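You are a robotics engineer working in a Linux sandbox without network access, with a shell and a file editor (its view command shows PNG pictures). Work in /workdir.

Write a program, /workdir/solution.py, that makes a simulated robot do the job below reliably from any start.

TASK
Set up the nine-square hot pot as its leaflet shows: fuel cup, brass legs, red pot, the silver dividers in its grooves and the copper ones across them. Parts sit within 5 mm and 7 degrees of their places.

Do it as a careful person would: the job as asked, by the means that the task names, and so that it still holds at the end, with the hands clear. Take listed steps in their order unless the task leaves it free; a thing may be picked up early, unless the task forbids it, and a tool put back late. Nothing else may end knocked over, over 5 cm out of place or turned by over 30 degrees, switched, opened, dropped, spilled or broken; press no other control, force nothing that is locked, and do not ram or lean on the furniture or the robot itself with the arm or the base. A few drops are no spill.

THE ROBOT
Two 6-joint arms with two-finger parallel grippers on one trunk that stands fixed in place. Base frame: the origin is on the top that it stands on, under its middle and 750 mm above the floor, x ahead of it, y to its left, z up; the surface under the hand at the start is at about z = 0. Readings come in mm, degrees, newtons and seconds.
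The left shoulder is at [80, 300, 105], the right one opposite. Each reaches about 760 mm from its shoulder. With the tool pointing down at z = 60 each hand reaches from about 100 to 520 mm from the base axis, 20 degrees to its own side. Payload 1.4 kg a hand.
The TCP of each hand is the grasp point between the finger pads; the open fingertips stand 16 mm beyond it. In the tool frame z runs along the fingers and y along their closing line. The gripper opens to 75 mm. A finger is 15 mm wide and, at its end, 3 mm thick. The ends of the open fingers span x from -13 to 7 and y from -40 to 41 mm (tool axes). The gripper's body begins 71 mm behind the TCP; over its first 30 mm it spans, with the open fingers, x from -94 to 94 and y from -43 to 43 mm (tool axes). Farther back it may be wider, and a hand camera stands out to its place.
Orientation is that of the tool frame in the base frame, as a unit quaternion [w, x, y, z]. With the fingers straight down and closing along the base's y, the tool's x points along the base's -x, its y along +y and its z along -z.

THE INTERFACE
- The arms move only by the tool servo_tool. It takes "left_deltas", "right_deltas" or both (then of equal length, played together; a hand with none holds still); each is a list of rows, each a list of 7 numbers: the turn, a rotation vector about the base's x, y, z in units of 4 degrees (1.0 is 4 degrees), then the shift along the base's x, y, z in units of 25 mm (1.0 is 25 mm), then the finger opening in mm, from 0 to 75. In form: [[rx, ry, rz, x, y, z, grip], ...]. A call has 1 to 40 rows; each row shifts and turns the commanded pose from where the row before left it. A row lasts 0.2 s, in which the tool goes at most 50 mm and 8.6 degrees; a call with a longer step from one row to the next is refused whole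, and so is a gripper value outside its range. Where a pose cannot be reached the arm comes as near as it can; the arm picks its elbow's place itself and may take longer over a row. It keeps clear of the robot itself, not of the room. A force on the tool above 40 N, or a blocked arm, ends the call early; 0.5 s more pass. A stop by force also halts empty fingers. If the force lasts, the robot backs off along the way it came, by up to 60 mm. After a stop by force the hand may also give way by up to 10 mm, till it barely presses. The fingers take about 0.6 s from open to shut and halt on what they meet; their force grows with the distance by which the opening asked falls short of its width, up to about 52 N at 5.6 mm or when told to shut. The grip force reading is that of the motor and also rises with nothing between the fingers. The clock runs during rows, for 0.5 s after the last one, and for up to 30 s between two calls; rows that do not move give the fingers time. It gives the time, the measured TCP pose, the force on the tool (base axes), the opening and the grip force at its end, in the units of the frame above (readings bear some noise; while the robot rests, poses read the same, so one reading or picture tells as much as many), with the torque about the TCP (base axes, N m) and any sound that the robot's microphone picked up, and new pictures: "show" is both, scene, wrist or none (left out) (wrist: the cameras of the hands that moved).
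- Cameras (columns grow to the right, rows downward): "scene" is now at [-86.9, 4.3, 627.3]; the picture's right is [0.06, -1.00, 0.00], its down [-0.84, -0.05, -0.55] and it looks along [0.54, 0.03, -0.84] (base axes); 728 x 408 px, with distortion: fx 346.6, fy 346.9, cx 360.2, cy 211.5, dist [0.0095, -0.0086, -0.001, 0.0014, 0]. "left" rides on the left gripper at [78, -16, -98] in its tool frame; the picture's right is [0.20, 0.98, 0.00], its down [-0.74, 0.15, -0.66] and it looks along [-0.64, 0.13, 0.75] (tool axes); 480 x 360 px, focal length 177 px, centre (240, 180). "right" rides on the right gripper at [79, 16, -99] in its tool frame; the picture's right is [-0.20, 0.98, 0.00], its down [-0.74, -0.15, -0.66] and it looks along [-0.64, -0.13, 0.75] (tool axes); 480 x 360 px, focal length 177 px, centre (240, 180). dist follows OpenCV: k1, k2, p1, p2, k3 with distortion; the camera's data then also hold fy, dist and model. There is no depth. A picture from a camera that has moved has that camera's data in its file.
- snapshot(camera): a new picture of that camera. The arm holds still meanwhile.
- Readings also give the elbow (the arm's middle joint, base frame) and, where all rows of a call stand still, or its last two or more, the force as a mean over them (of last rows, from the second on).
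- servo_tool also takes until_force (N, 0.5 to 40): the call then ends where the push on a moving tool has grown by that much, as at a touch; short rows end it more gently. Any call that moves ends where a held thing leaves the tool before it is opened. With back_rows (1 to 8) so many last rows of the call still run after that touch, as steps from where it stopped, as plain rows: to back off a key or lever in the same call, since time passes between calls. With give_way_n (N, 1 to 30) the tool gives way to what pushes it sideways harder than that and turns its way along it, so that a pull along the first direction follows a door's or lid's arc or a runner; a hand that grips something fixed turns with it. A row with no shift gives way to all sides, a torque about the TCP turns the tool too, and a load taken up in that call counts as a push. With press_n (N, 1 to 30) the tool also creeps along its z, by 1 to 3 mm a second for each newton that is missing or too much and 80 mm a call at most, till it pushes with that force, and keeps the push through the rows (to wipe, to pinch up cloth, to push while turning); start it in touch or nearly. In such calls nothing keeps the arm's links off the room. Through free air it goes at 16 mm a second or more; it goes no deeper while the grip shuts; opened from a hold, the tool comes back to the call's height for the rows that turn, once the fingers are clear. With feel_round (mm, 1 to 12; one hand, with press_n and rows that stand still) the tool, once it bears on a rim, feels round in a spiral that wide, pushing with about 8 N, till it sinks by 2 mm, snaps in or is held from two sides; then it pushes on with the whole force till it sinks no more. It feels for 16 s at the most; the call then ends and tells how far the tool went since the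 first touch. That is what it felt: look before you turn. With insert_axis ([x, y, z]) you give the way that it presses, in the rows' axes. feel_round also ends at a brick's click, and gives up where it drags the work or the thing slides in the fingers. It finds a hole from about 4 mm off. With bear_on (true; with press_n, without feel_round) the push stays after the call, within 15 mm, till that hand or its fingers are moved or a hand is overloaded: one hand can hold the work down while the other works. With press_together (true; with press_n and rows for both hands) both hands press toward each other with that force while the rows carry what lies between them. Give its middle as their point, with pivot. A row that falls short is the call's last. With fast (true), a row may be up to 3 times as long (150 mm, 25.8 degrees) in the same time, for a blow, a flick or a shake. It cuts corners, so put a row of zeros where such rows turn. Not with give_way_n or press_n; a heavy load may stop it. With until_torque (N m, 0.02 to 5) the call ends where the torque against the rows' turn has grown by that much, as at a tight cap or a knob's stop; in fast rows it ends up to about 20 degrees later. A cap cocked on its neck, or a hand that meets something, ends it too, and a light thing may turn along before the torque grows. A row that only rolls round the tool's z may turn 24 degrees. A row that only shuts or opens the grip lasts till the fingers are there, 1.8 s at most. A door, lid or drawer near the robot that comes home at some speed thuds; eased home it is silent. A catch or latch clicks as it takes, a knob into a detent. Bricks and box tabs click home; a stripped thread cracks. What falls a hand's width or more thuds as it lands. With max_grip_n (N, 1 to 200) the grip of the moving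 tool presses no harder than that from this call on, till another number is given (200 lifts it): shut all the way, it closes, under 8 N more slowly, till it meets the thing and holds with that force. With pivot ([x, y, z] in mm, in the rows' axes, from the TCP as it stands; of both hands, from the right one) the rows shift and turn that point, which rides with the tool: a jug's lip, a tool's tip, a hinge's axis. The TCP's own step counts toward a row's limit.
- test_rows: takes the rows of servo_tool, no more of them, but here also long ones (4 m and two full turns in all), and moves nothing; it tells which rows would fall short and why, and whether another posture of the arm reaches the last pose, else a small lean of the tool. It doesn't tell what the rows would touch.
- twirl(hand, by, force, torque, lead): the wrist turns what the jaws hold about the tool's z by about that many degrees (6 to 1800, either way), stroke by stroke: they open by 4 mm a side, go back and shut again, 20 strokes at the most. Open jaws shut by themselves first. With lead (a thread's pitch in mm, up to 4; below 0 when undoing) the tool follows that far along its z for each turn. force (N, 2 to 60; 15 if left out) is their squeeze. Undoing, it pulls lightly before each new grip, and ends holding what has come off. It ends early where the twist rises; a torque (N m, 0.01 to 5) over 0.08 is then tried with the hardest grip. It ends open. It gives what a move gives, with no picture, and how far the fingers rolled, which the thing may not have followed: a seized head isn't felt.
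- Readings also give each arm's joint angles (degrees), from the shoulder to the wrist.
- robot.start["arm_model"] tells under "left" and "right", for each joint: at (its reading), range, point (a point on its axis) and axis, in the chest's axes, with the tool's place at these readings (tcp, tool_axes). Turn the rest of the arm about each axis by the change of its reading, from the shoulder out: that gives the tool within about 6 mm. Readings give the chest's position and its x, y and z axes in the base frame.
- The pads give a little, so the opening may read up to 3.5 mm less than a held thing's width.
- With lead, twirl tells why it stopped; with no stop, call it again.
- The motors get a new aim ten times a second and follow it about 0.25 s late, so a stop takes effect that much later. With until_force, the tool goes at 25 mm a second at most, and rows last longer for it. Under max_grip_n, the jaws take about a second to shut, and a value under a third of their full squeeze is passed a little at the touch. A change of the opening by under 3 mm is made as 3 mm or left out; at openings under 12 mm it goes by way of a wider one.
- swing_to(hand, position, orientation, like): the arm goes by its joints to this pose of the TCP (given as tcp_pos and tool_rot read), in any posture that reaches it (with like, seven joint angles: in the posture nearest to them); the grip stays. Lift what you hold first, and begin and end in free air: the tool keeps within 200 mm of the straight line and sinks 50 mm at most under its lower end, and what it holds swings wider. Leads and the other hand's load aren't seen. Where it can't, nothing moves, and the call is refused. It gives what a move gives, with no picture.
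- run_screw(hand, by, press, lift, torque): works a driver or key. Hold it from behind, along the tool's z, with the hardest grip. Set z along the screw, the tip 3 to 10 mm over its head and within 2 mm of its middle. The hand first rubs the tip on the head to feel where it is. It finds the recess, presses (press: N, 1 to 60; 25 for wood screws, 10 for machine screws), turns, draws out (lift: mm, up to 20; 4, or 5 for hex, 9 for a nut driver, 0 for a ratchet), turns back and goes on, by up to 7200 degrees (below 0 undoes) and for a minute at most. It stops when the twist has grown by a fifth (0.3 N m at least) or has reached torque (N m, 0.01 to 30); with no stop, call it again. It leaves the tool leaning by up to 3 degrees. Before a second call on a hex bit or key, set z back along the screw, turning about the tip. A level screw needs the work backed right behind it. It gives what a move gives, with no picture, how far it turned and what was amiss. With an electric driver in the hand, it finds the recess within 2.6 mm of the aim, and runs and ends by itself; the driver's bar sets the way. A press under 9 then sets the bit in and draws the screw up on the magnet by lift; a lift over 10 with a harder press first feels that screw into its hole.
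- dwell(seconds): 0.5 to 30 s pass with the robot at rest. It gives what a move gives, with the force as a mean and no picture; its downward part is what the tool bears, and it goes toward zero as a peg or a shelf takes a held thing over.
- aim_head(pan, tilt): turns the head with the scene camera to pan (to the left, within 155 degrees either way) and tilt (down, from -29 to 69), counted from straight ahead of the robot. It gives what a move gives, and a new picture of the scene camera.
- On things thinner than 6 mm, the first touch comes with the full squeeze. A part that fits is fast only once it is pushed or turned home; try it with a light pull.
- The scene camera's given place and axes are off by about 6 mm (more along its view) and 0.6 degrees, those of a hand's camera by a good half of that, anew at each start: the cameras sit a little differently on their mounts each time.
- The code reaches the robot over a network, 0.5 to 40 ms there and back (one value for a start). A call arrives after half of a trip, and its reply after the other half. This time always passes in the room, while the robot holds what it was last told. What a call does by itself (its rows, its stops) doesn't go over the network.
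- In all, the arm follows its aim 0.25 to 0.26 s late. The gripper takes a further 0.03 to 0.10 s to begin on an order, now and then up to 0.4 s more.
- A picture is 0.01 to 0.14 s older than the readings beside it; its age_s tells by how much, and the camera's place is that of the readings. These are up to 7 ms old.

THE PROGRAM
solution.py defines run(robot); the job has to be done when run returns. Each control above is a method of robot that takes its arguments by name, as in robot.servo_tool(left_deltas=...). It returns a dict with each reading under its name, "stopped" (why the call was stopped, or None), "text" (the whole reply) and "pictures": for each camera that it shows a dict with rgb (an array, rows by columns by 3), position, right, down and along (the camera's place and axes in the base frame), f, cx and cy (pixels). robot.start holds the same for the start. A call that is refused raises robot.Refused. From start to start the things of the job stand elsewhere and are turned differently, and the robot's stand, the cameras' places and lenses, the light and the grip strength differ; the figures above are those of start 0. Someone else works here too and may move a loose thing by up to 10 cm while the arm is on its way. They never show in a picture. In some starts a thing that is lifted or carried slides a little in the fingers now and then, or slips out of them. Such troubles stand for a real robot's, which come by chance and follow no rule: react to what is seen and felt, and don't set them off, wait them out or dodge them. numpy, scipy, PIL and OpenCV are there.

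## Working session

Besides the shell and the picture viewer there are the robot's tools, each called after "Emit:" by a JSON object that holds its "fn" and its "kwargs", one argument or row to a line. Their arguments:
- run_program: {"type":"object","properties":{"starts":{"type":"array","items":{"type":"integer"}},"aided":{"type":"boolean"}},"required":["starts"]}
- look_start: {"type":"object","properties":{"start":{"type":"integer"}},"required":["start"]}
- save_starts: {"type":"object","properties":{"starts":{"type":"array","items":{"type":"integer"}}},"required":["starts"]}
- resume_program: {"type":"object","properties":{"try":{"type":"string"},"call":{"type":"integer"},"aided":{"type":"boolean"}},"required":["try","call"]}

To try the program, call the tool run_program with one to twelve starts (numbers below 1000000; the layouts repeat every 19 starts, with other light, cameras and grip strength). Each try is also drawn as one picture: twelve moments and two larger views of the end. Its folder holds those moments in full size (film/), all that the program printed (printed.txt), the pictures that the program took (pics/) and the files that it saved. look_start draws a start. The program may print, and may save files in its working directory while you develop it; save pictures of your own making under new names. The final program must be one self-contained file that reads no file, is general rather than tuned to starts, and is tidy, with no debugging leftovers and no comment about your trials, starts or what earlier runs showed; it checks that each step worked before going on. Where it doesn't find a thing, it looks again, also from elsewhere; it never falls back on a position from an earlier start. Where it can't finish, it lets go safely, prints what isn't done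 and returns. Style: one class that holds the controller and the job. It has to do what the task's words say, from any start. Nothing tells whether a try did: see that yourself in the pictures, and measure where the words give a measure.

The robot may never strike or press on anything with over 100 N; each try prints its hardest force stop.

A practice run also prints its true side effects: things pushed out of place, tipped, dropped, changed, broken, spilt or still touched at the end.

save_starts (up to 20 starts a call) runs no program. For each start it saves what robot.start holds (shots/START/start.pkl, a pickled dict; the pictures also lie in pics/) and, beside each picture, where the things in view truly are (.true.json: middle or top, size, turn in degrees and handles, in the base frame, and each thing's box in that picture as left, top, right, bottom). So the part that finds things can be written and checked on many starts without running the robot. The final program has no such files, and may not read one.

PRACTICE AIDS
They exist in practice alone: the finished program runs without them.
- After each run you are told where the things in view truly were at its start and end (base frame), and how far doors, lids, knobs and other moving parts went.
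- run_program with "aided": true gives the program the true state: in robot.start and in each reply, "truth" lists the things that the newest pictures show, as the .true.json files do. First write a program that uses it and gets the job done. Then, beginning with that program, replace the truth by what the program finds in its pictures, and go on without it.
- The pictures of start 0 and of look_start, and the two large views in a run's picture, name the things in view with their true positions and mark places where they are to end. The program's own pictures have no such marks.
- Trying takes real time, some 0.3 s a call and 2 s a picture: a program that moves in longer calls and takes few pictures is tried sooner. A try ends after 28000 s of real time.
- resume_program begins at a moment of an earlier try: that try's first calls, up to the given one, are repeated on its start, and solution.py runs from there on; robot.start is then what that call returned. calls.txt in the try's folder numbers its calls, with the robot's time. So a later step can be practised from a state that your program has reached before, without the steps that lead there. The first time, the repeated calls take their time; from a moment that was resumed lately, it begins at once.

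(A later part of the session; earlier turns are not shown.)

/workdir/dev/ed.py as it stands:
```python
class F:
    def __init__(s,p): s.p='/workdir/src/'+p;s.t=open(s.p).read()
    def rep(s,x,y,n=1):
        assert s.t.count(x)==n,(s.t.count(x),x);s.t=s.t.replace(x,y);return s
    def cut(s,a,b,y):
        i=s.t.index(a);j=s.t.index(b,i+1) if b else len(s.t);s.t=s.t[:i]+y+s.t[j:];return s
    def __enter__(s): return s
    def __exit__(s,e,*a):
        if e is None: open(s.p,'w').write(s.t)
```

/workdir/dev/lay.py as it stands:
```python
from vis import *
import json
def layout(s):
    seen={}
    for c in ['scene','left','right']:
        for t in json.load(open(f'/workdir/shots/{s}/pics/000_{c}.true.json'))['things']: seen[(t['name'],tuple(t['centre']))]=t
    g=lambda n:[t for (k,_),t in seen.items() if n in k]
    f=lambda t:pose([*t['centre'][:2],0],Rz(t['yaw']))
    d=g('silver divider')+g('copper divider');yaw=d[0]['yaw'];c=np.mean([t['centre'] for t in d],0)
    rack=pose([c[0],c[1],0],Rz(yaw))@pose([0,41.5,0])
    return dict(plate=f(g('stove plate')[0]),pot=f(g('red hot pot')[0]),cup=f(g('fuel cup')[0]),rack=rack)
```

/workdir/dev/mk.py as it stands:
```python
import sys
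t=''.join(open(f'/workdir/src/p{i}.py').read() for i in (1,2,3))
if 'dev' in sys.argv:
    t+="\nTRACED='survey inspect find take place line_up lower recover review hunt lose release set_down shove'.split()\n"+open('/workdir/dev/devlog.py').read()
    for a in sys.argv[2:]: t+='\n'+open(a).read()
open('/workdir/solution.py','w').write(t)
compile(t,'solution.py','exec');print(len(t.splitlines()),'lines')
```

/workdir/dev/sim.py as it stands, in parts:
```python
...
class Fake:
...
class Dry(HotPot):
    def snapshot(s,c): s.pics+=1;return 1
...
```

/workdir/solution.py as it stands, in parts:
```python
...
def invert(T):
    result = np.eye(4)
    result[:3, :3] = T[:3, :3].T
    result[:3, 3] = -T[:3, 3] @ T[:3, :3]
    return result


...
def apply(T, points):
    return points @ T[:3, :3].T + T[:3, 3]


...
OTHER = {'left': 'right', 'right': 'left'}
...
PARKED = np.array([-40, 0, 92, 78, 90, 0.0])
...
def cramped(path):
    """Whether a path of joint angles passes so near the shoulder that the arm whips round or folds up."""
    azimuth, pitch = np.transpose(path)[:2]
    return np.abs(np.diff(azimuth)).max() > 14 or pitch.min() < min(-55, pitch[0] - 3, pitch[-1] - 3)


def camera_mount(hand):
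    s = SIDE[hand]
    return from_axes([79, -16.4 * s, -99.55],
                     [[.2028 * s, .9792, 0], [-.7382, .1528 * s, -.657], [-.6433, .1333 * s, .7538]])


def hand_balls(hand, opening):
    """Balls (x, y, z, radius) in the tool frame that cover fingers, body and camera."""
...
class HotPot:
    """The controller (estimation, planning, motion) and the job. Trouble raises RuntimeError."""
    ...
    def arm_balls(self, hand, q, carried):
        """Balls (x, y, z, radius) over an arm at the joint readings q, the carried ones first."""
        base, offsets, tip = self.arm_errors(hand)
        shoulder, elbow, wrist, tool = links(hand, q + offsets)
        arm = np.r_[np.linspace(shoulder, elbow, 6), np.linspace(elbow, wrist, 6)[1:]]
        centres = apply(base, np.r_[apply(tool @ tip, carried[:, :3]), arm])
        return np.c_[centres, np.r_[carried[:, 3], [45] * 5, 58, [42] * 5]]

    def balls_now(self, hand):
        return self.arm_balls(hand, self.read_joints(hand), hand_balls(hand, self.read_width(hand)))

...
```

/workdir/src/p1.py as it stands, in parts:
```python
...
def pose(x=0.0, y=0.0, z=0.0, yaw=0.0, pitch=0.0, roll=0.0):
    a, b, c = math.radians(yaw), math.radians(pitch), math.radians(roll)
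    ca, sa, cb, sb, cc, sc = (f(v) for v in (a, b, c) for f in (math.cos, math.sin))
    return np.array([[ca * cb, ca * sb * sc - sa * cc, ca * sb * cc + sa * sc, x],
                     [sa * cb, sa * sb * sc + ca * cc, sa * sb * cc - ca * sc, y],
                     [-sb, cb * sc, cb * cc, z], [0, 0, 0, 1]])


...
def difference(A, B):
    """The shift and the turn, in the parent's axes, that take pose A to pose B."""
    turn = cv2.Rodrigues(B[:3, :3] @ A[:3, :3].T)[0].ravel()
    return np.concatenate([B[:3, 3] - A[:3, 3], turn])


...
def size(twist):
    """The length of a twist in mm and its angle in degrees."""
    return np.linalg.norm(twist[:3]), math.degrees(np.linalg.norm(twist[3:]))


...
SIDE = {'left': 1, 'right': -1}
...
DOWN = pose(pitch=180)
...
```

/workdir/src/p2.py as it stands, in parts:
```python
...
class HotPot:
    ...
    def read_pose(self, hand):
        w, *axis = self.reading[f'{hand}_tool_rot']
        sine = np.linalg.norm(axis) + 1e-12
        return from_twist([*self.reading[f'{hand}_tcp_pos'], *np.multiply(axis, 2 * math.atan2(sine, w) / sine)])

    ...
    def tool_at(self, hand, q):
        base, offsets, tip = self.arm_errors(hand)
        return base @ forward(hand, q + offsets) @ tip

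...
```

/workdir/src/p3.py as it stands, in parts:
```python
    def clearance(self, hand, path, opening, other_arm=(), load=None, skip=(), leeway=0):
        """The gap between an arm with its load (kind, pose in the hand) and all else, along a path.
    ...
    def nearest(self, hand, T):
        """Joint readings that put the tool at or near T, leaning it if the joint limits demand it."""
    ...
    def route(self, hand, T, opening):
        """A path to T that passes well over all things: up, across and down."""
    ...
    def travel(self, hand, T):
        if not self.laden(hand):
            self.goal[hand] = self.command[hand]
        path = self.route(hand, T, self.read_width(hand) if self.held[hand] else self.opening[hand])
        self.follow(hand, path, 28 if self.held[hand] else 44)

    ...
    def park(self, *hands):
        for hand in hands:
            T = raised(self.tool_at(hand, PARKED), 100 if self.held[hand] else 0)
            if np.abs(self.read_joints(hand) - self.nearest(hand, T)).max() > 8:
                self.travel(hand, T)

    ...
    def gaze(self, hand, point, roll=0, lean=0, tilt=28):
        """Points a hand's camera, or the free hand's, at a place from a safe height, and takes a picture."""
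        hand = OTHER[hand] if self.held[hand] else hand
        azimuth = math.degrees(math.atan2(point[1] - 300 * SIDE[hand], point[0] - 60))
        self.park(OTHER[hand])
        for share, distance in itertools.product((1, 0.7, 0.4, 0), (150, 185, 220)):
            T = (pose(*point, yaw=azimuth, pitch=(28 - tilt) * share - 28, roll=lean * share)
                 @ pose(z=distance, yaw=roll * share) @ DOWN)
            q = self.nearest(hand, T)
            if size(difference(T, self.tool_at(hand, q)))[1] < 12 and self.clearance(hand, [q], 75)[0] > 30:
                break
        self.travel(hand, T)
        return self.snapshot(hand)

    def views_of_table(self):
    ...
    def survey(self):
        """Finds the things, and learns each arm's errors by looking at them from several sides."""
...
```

```bash
cd /workdir/dev; cat sim.py | head -60; cat > t71.py <<'E'
from sim import *
import io,contextlib,sys
R=Fake(16);J=Dry(R);R.T={h:J.read_pose(h) for h in SIDE};J.Y=lay.layout(16);J.pics=0;J.gaps=[];J.out=[]
with contextlib.redirect_stdout(io.StringIO()): J.survey()
def ok(hand,point,roll,lean,tilt):
    azimuth = math.degrees(math.atan2(point[1] - 300 * SIDE[hand], point[0] - 60))
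    for i,(share, distance) in enumerate(itertools.product((1, 0.7, 0.4, 0), (150, 185, 220))):
        T = (pose(*point, yaw=azimuth, pitch=(28 - tilt) * share - 28, roll=lean * share)
             @ pose(z=distance, yaw=roll * share) @ DOWN)
        q = J.nearest(hand, T)
        if size(difference(T, J.tool_at(hand, q)))[1] < 12 and J.clearance(hand, [q], 75)[0] > 30:
            return '%x'%i if abs(q[0])<100 else 'B'
    return '#'
for aim in ((0,0,-15),(75,25,10),(-75,-25,10),(0,0,28),(40,-25,-5),(-40,25,-5),(60,15,15),(20,0,28)):
    print(aim)
    for x in range(540,149,-39):
        print('%4d '%x+''.join(ok('left' if y>0 else 'right',(x,y,35),*aim) for y in range(560,-561,-35)))
E
python t71.py
```

```text
# kinematic dry run of the planner with perfect vision
import sys,pickle,time,os
os.environ['OMP_NUM_THREADS']='1';os.environ['OPENBLAS_NUM_THREADS']='1'
exec(compile(''.join(open(f'/workdir/src/p{i}.py').read() for i in (1,2,3)),'sol','exec'))
sys.path.insert(0,'/workdir/dev')
import lay
from scipy.spatial.transform import Rotation as Rot
np.set_printoptions(precision=1,suppress=True,linewidth=170)
class Fake:
    Refused=KeyError
    def __init__(s,n):
        s.start=pickle.load(open(f'/workdir/shots/{n}/start.pkl','rb'));s.calls=0;s.rows=0;s.J=None;s.w={h:75 for h in SIDE};s.minroom=99;s.width={}
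    def servo_tool(s,left_deltas=None,right_deltas=None,**k):
        d=dict(s.start,text='',stopped=None);s.calls+=1
        for h,rows in(('left',left_deltas),('right',right_deltas)):
            for r in rows or []:
                assert np.linalg.norm(r[:3])*4<8.6 and np.linalg.norm(r[3:6])<2,r
                s.T[h]=displaced(s.T[h],np.r_[25*np.array(r[3:6]),np.radians(4*np.array(r[:3]))]);s.rows+=1;s.w[h]=r[6];s.minroom=min(s.minroom,room(joints(h,s.T[h])))
            d[h+'_tcp_pos']=s.T[h][:3,3];q=Rot.from_matrix(s.T[h][:3,:3]).as_quat();d[h+'_tool_rot']=q[[3,0,1,2]];d[h+'_gripper_width']=s.w[h] or s.width[h]
        return d
    def dwell(s,**k): return s.servo_tool()
def desc(G):
    p=G@pose(-4);return f'({p[0,3]:.0f},{p[2,3]:.0f},t{-np.degrees(np.arctan2(G[2,0],-G[2,2])):.0f})'
class Dry(HotPot):
    def snapshot(s,c): s.pics+=1;return 1
    def aim_head(s,*a): pass
    def see(s,*a,**k): return True
    def in_sight(s,*a): return True
    def locate(s,*a,**k): return True
    def review(s,*a,**k):
        for h in SIDE: s.park(h)
    def check_mount(s,h): pass
    def sits(s,*a): return True
    def inspect(s,*a): s.inspected=True
    def adopt(s,*a): return True
    def search(s,v,name): s.attach(name,None,s.Y[name],STANDING);return True
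    def route(s,h,T,o):
        try: p=super().route(h,T,o)
        except RuntimeError:
            print(' [NOWAY',h,s.held,s.where(h)[:3,3],s.read_joints(h),T[:3,3],s.motors(h,T),']',end='');s.fail=(h,T,o);raise
        B=s.balls_now(OTHER[h]);g=s.clearance(h,p,o,B,s.load_of(h));s.gaps.append(g.min())
        if g.min()<4:
            i=g.argmin();why=[n for n in s.things() if s.clearance(h,p[i:i+1],o,B,s.load_of(h),skip=n)[0]>g[i]+.01]
            print(f' [gap {g.min():.0f} at {i}/{len(g)} {h} {s.held[h]} {why} {forward(h,p[i])[:3,3]} {p[i]}]',end='')
        return p
    def take(s,p):
        s.robot.width[p.hand]=p.grasp.width
        print(f' {">" if s.holder() else p.name[:3]+":"}{p.hand[0]}{p.cost:.0f}{desc(p.grasp.pose) if VERB or p.name[:3] in ("sil","cop") else ""}',end='',flush=True);super().take(p)
VERB=0
def go(n,Y=None):
    R=Fake(n);J=Dry(R);R.T={h:J.read_pose(h) for h in SIDE};J.Y=Y or lay.layout(n);J.pics=0;J.gaps=[];t=time.time();print(n,end='')
    try: J.run()
    except RuntimeError as e: print(' FAIL',e,end='')
    print(f' | calls {R.calls} rows {R.rows} pics {J.pics} gap {min(J.gaps):.1f} room {R.minroom:.1f} {time.time()-t:.0f}s');return J
if __name__=='__main__':
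    for n in map(int,sys.argv[1:]): go(n)
(0, 0, -15)
 540 666666666666666666666666666666666
 501 666666666666666666666666666666666
 462 666666666666666666666666666666666
 423 666666666666666666666666666666666
 384 666666666666666666666666666666666
 345 666633333333666666666333333336666
 306 663333333333336666633333333333366
 267 633333333333333666333333333333336
 228 333333333333333363333333333333333
 189 33333######33333633333######33333
 150 3333########333333333########3333
(75, 25, 10)
 540 333333333333333303333333333333333
 501 333300000003333333333300000003333
 462 330000000000003333300000000000033
 423 000000000000000030000000000000000
 384 000000000000000000000000000000000
 345 000000000000000000000000000000000
 306 000000000000000000000000000000000
 267 000000000000000000000000000000000
 228 000003333330033600000033333300000
 189 000036####6333660000036##67630000
 150 00036##6#6663335000036#3#6##63000
(-75, -25, 10)
 540 333333333333333303333333333333333
 501 333300000003333333333300000003333
 462 330000000000003333300000000000033
 423 000000000000000030000000000000000
 384 000000000000000000000000000000000
 345 000000000000000000000000000000000
 306 000000000000000000000000000000000
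 267 000000000000000000000000000000000
 228 000003333330000066330033333300000
 189 00003676##6300006663336####630000
 150 00036##6#3#6300065333666#6##63000
(0, 0, 28)
 540 000000000000000000000000000000000
 501 000000000000000000000000000000000
 462 000000000000000000000000000000000
 423 000000000000000000000000000000000
 384 000000000000000000000000000000000
 345 000000000000000000000000000000000
 306 000000222100000000000001222000000
 267 0000#######20000000002#######0000
 228 001##########1000001##########100
 189 00############00000############00
 150 02############20002############20
(40, -25, -5)
 540 666666666666666666666666666666667
 501 666666666666666666666666666666666
 462 666666666666666666666666666666666
 423 666633333336666666666633333336666
 384 663333333333336666633333333333366
 345 633333333333333666333333333333336
 306 333333333333333363333333333333333
 267 333333333333333333333333333333333
 228 333333####3333333333337####733333
 189 3333########333333333########3333
 150 333##########33366667#########333
(-40, 25, -5)
 540 666666666666666666666666666666667
 501 666666666666666666666666666666666
 462 666666666666666666666666666666666
 423 666633333336666666666633333336666
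 384 663333333333336666633333333333366
 345 633333333333333666333333333333336
 306 333333333333333363333333333333333
 267 333333333333333333333333333333333
 228 333337####7333333333333####333333
 189 3333########333333333########3333
 150 333#########76663333##########333
(60, 15, 15)
 540 000000000000000000000000000000000
 501 000000000000000000000000000000000
 462 000000000000000000000000000000000
 423 000000000000000000000000000000000
 384 000000000000000000000000000000000
 345 000000000000000000000000000000000
 306 000000000000000000000000000000000
 267 000000000000000000000000000000000
 228 000000000000000000000000000000000
 189 000003#41430002300000034141300000
 150 00006#4##B73000300000387##6##0000
(20, 0, 28)
 540 000000000000000000000000000000000
 501 000000000000000000000000000000000
 462 000000000000000000000000000000000
 423 000000000000000000000000000000000
 384 000000000000000000000000000000000
 345 000000000000000000000000000000000
 306 000000000000000000000001221000000
 267 0000011221000000000002#######0000
 228 00002######200000000##########100
 189 000###2222###000000####2222####00
 150 002##1###07##100002###B0##0B2##20
```

```bash
cd /workdir/dev; cp ../solution.py ../bak/solution_v10_final.py; cat > e_v11.py <<'E'
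from ed import *
with F('p3.py') as f:
    f.rep('''        """Points a hand's camera, or the free hand's, at a place from a safe height, and takes a picture."""
        hand = OTHER[hand] if self.held[hand] else hand
        azimuth = math.degrees(math.atan2(point[1] - 300 * SIDE[hand], point[0] - 60))
        self.park(OTHER[hand])
        for share, distance in itertools.product((1, 0.7, 0.4, 0), (150, 185, 220)):
            T = (pose(*point, yaw=azimuth, pitch=(28 - tilt) * share - 28, roll=lean * share)
                 @ pose(z=distance, yaw=roll * share) @ DOWN)
            q = self.nearest(hand, T)
            if size(difference(T, self.tool_at(hand, q)))[1] < 12 and self.clearance(hand, [q], 75)[0] > 30:
                break
        self.travel(hand, T)
        return self.snapshot(hand)
''','''        """A picture of a place from a safe height: by that hand if it can, else by the other or the head."""
        free = [side for side in (hand, OTHER[hand]) if not self.held[side]]
        for hand, beyond, share, distance in itertools.product(free, (0, 45, 90), (1, 0.7, 0.4, 0), (150, 185, 220)):
            azimuth = math.degrees(math.atan2(point[1] - 300 * SIDE[hand], point[0] - 60))
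            T = (pose(*point, yaw=azimuth) @ pose(beyond, pitch=(28 - tilt) * share - 28, roll=lean * share)
                 @ pose(z=distance, yaw=roll * share) @ DOWN)
            q = self.nearest(hand, T)
            short, askew = size(difference(T, self.tool_at(hand, q)))
            if short < 20 and askew < 12 and abs(q[0]) < 100 and self.clearance(hand, [q], 75)[0] > 30:
                self.park(OTHER[hand])
                self.travel(hand, T)
                return self.snapshot(hand)
        self.park(*SIDE)
        return self.snapshot('scene')
''')
E
python e_v11.py; cat > t71.py <<'E'
from sim import *
import io,contextlib,sys
n=int(sys.argv[1])
R=Fake(n);J=Dry(R);R.T={h:J.read_pose(h) for h in SIDE};J.Y=lay.layout(n);J.pics=0;J.gaps=[];J.out=[]
with contextlib.redirect_stdout(io.StringIO()): J.survey()
J.park(*SIDE)
worst=[]
def ok(hand0,point,roll,lean,tilt):
    free=[hand0,OTHER[hand0]]
    for i,(hand, beyond, share, distance) in enumerate(itertools.product(free, (0, 45, 90), (1, 0.7, 0.4, 0), (150, 185, 220))):
        azimuth = math.degrees(math.atan2(point[1] - 300 * SIDE[hand], point[0] - 60))
        T = (pose(*point, yaw=azimuth) @ pose(beyond, pitch=(28 - tilt) * share - 28, roll=lean * share)
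             @ pose(z=distance, yaw=roll * share) @ DOWN)
        q = J.nearest(hand, T)
        short, askew = size(difference(T, J.tool_at(hand, q)))
        if short < 20 and askew < 12 and abs(q[0]) < 100 and J.clearance(hand, [q], 75)[0] > 30:
            c='.abOPQ'[i//12]
            if i>=12:
                p=apply(invert(J.tool_at(hand,q)@camera_mount(hand)),np.array(point,float)); px=p[:2]/p[2]*177+[240,180]
                try:
                    path=HotPot.route(J,hand,T,26); g=J.clearance(hand,path,26,J.balls_now(OTHER[hand])).min(); cr=cramped(path)
                except RuntimeError: g=-99;cr=0
                if g<15 or cr or px[1]<8: worst.append((c,point,px.round(),round(g),cr))
            return c
    return '#'
for aim in ((0,0,-15),(75,25,10),(0,0,28),(40,-25,-5),(60,15,15),(20,0,28)):
    print(aim)
    for x in (540,420,306,267,228,189,150):
        print('%4d '%x+''.join(ok('left' if y>0 else 'right',(x,y,35),*aim) for y in range(560,-561,-35)))
    print(len(worst),worst[:4]);worst.clear()
E
python t71.py 16
```

```text
(0, 0, -15)
 540 .................................
 420 .................................
 306 .................................
 267 .................................
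 228 .................................
 189 .....aaaaaa...........aaaaaa.....
 150 ....aabbbbaa.........aabbbbaa....
8 [('b', (150, 350, 35), array([264., -11.]), 40, np.False_), ('b', (150, 315, 35), array([264., -14.]), 35, np.False_), ('b', (150, 280, 35), array([264., -14.]), 36, np.False_), ('b', (150, 245, 35), array([264., -11.]), 41, np.False_)]
(75, 25, 10)
 540 .................................
 420 .................................
 306 .................................
 267 .................................
 228 .................................
 189 ......aaaa.............aaaa......
 150 .....aabbaa...........aabbaa.....
0 []
(0, 0, 28)
 540 .................................
 420 .................................
 306 .................................
 267 ....aaaaaaa...........aaaaaaa....
 228 ...aabbbbbbaa.......aabbbbbbaa...
 189 ..aabb##OObbaa.....aabbOO##bbaa..
 150 ..abb###OOObba.....abbOOO###bba..
2 [('O', (150, 280, 35), array([240., 107.]), 6, np.False_), ('O', (150, -280, 35), array([240., 107.]), 6, np.False_)]
(40, -25, -5)
 540 .................................
 420 .................................
 306 .................................
 267 .................................
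 228 ......aaaa.............aaaa......
 189 ....aabbbbaa.........aaabbaaa....
 150 ...aabb#Obbaa........abbbbbbaa...
9 [('b', (189, -280, 35), array([260.,   4.]), 40, np.False_), ('b', (189, -315, 35), array([260.,   4.]), 39, np.False_), ('O', (150, 280, 35), array([240., 107.]), 6, np.False_), ('b', (150, -210, 35), array([260.,   4.]), 38, np.False_)]
(60, 15, 15)
 540 .................................
 420 .................................
 306 .................................
 267 .................................
 228 .................................
 189 ......aaaa.............aaaa......
 150 .....aabbaa...........abbbbaa....
0 []
(20, 0, 28)
 540 .................................
 420 .................................
 306 .................................
 267 ......................aaaaaaa....
 228 .....aaaaaa.........aabbbbbbaa...
 189 ...aabbbbbbaa......aabbOO##bbaa..
 150 ...abb##OObba......abbOOO###bba..
1 [('O', (150, 280, 35), array([240., 105.]), 6, np.False_)]
```

```bash
cd /workdir/dev; cat > e_v11b.py <<'E'
from ed import *
with F('p3.py') as f:
    f.rep("(0, 45, 90), (1, 0.7","(0, 35, 70), (1, 0.7")
    f.rep('''            if short < 20 and askew < 12 and abs(q[0]) < 100 and self.clearance(hand, [q], 75)[0] > 30:
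''','''            parked = self.arm_balls(OTHER[hand], PARKED, hand_balls(OTHER[hand], 75))
            if short < 20 and askew < 12 and abs(q[0]) < 100 and self.clearance(hand, [q], 75, parked)[0] > 30:
''')
E
python e_v11b.py; sed -i 's/(0, 45, 90)/(0, 35, 70)/; s/J.clearance(hand, \[q\], 75)\[0\]/J.clearance(hand, [q], 75, J.arm_balls(OTHER[hand], PARKED, hand_balls(OTHER[hand], 75)))[0]/' t71.py; (python t71.py 16 > o1.txt &  python sim2.py "[3,7,15,16]" > o2.txt; wait); cat o1.txt o2.txt; cd ..; python dev/mk.py; awk 'length>120' solution.py | wc -l
```

```text
(0, 0, -15)
 540 .................................
 420 .................................
 306 .................................
 267 .................................
 228 .................................
 189 .....aabbaa...........aabbaa.....
 150 ....abb#Obba.........abbO#bba....
0 []
(75, 25, 10)
 540 .................................
 420 .................................
 306 .................................
 267 .................................
 228 .................................
 189 ......aaaa.............aaaa......
 150 .....abbbba...........abbbba.....
0 []
(0, 0, 28)
 540 .................................
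 420 .................................
 306 .................................
 267 ....aaaaaaa...........aaaaaaa....
 228 ...aabb#Obbaa.......aabbO#bbaa...
 189 ..abb###OOObaa.....aabOOO###bba..
 150 ..ab####OOOOba.....abOOOO####ba..
0 []
(40, -25, -5)
 540 .................................
 420 .................................
 306 .................................
 267 .................................
 228 ......aaaa.............aaaa......
 189 ....aabbbbaa.........aabbbbaa....
 150 ...abb##OObaa........abOO##baa...
0 []
(60, 15, 15)
 540 .................................
 420 .................................
 306 .................................
 267 .................................
 228 .................................
 189 ......aaaa.............aaaa......
 150 .....abbbba...........abbbbaa....
0 []
(20, 0, 28)
 540 .................................
 420 .................................
 306 .................................
 267 ......................aaaaaaa....
 228 .....aabbaa.........aabbO#bbaa...
 189 ...aabb#Obbaa......aabOOO###bba..
 150 ...ab###OOOba......abOOOO####ba..
0 []
3/3 cup:l~ leg:r leg:r leg:r~ leg:r pot:l sil:r sil:r25>l~ cop:r cop:r~ | gap 11 28s
7/7 cup:r leg:r leg:r leg:r leg:r~ pot:r sil:r sil:r cop:r20 cop:r25 | gap 5 26s
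15/15 cup:r leg:r leg:r leg:r leg:r pot:l sil:r sil:r34>l cop:r cop:r | gap 7 31s
16/16 cup:l leg:r leg:r leg:r leg:r pot:l sil:r sil:r22>l cop:r cop:r | gap 11 31s
2019 lines
0
```

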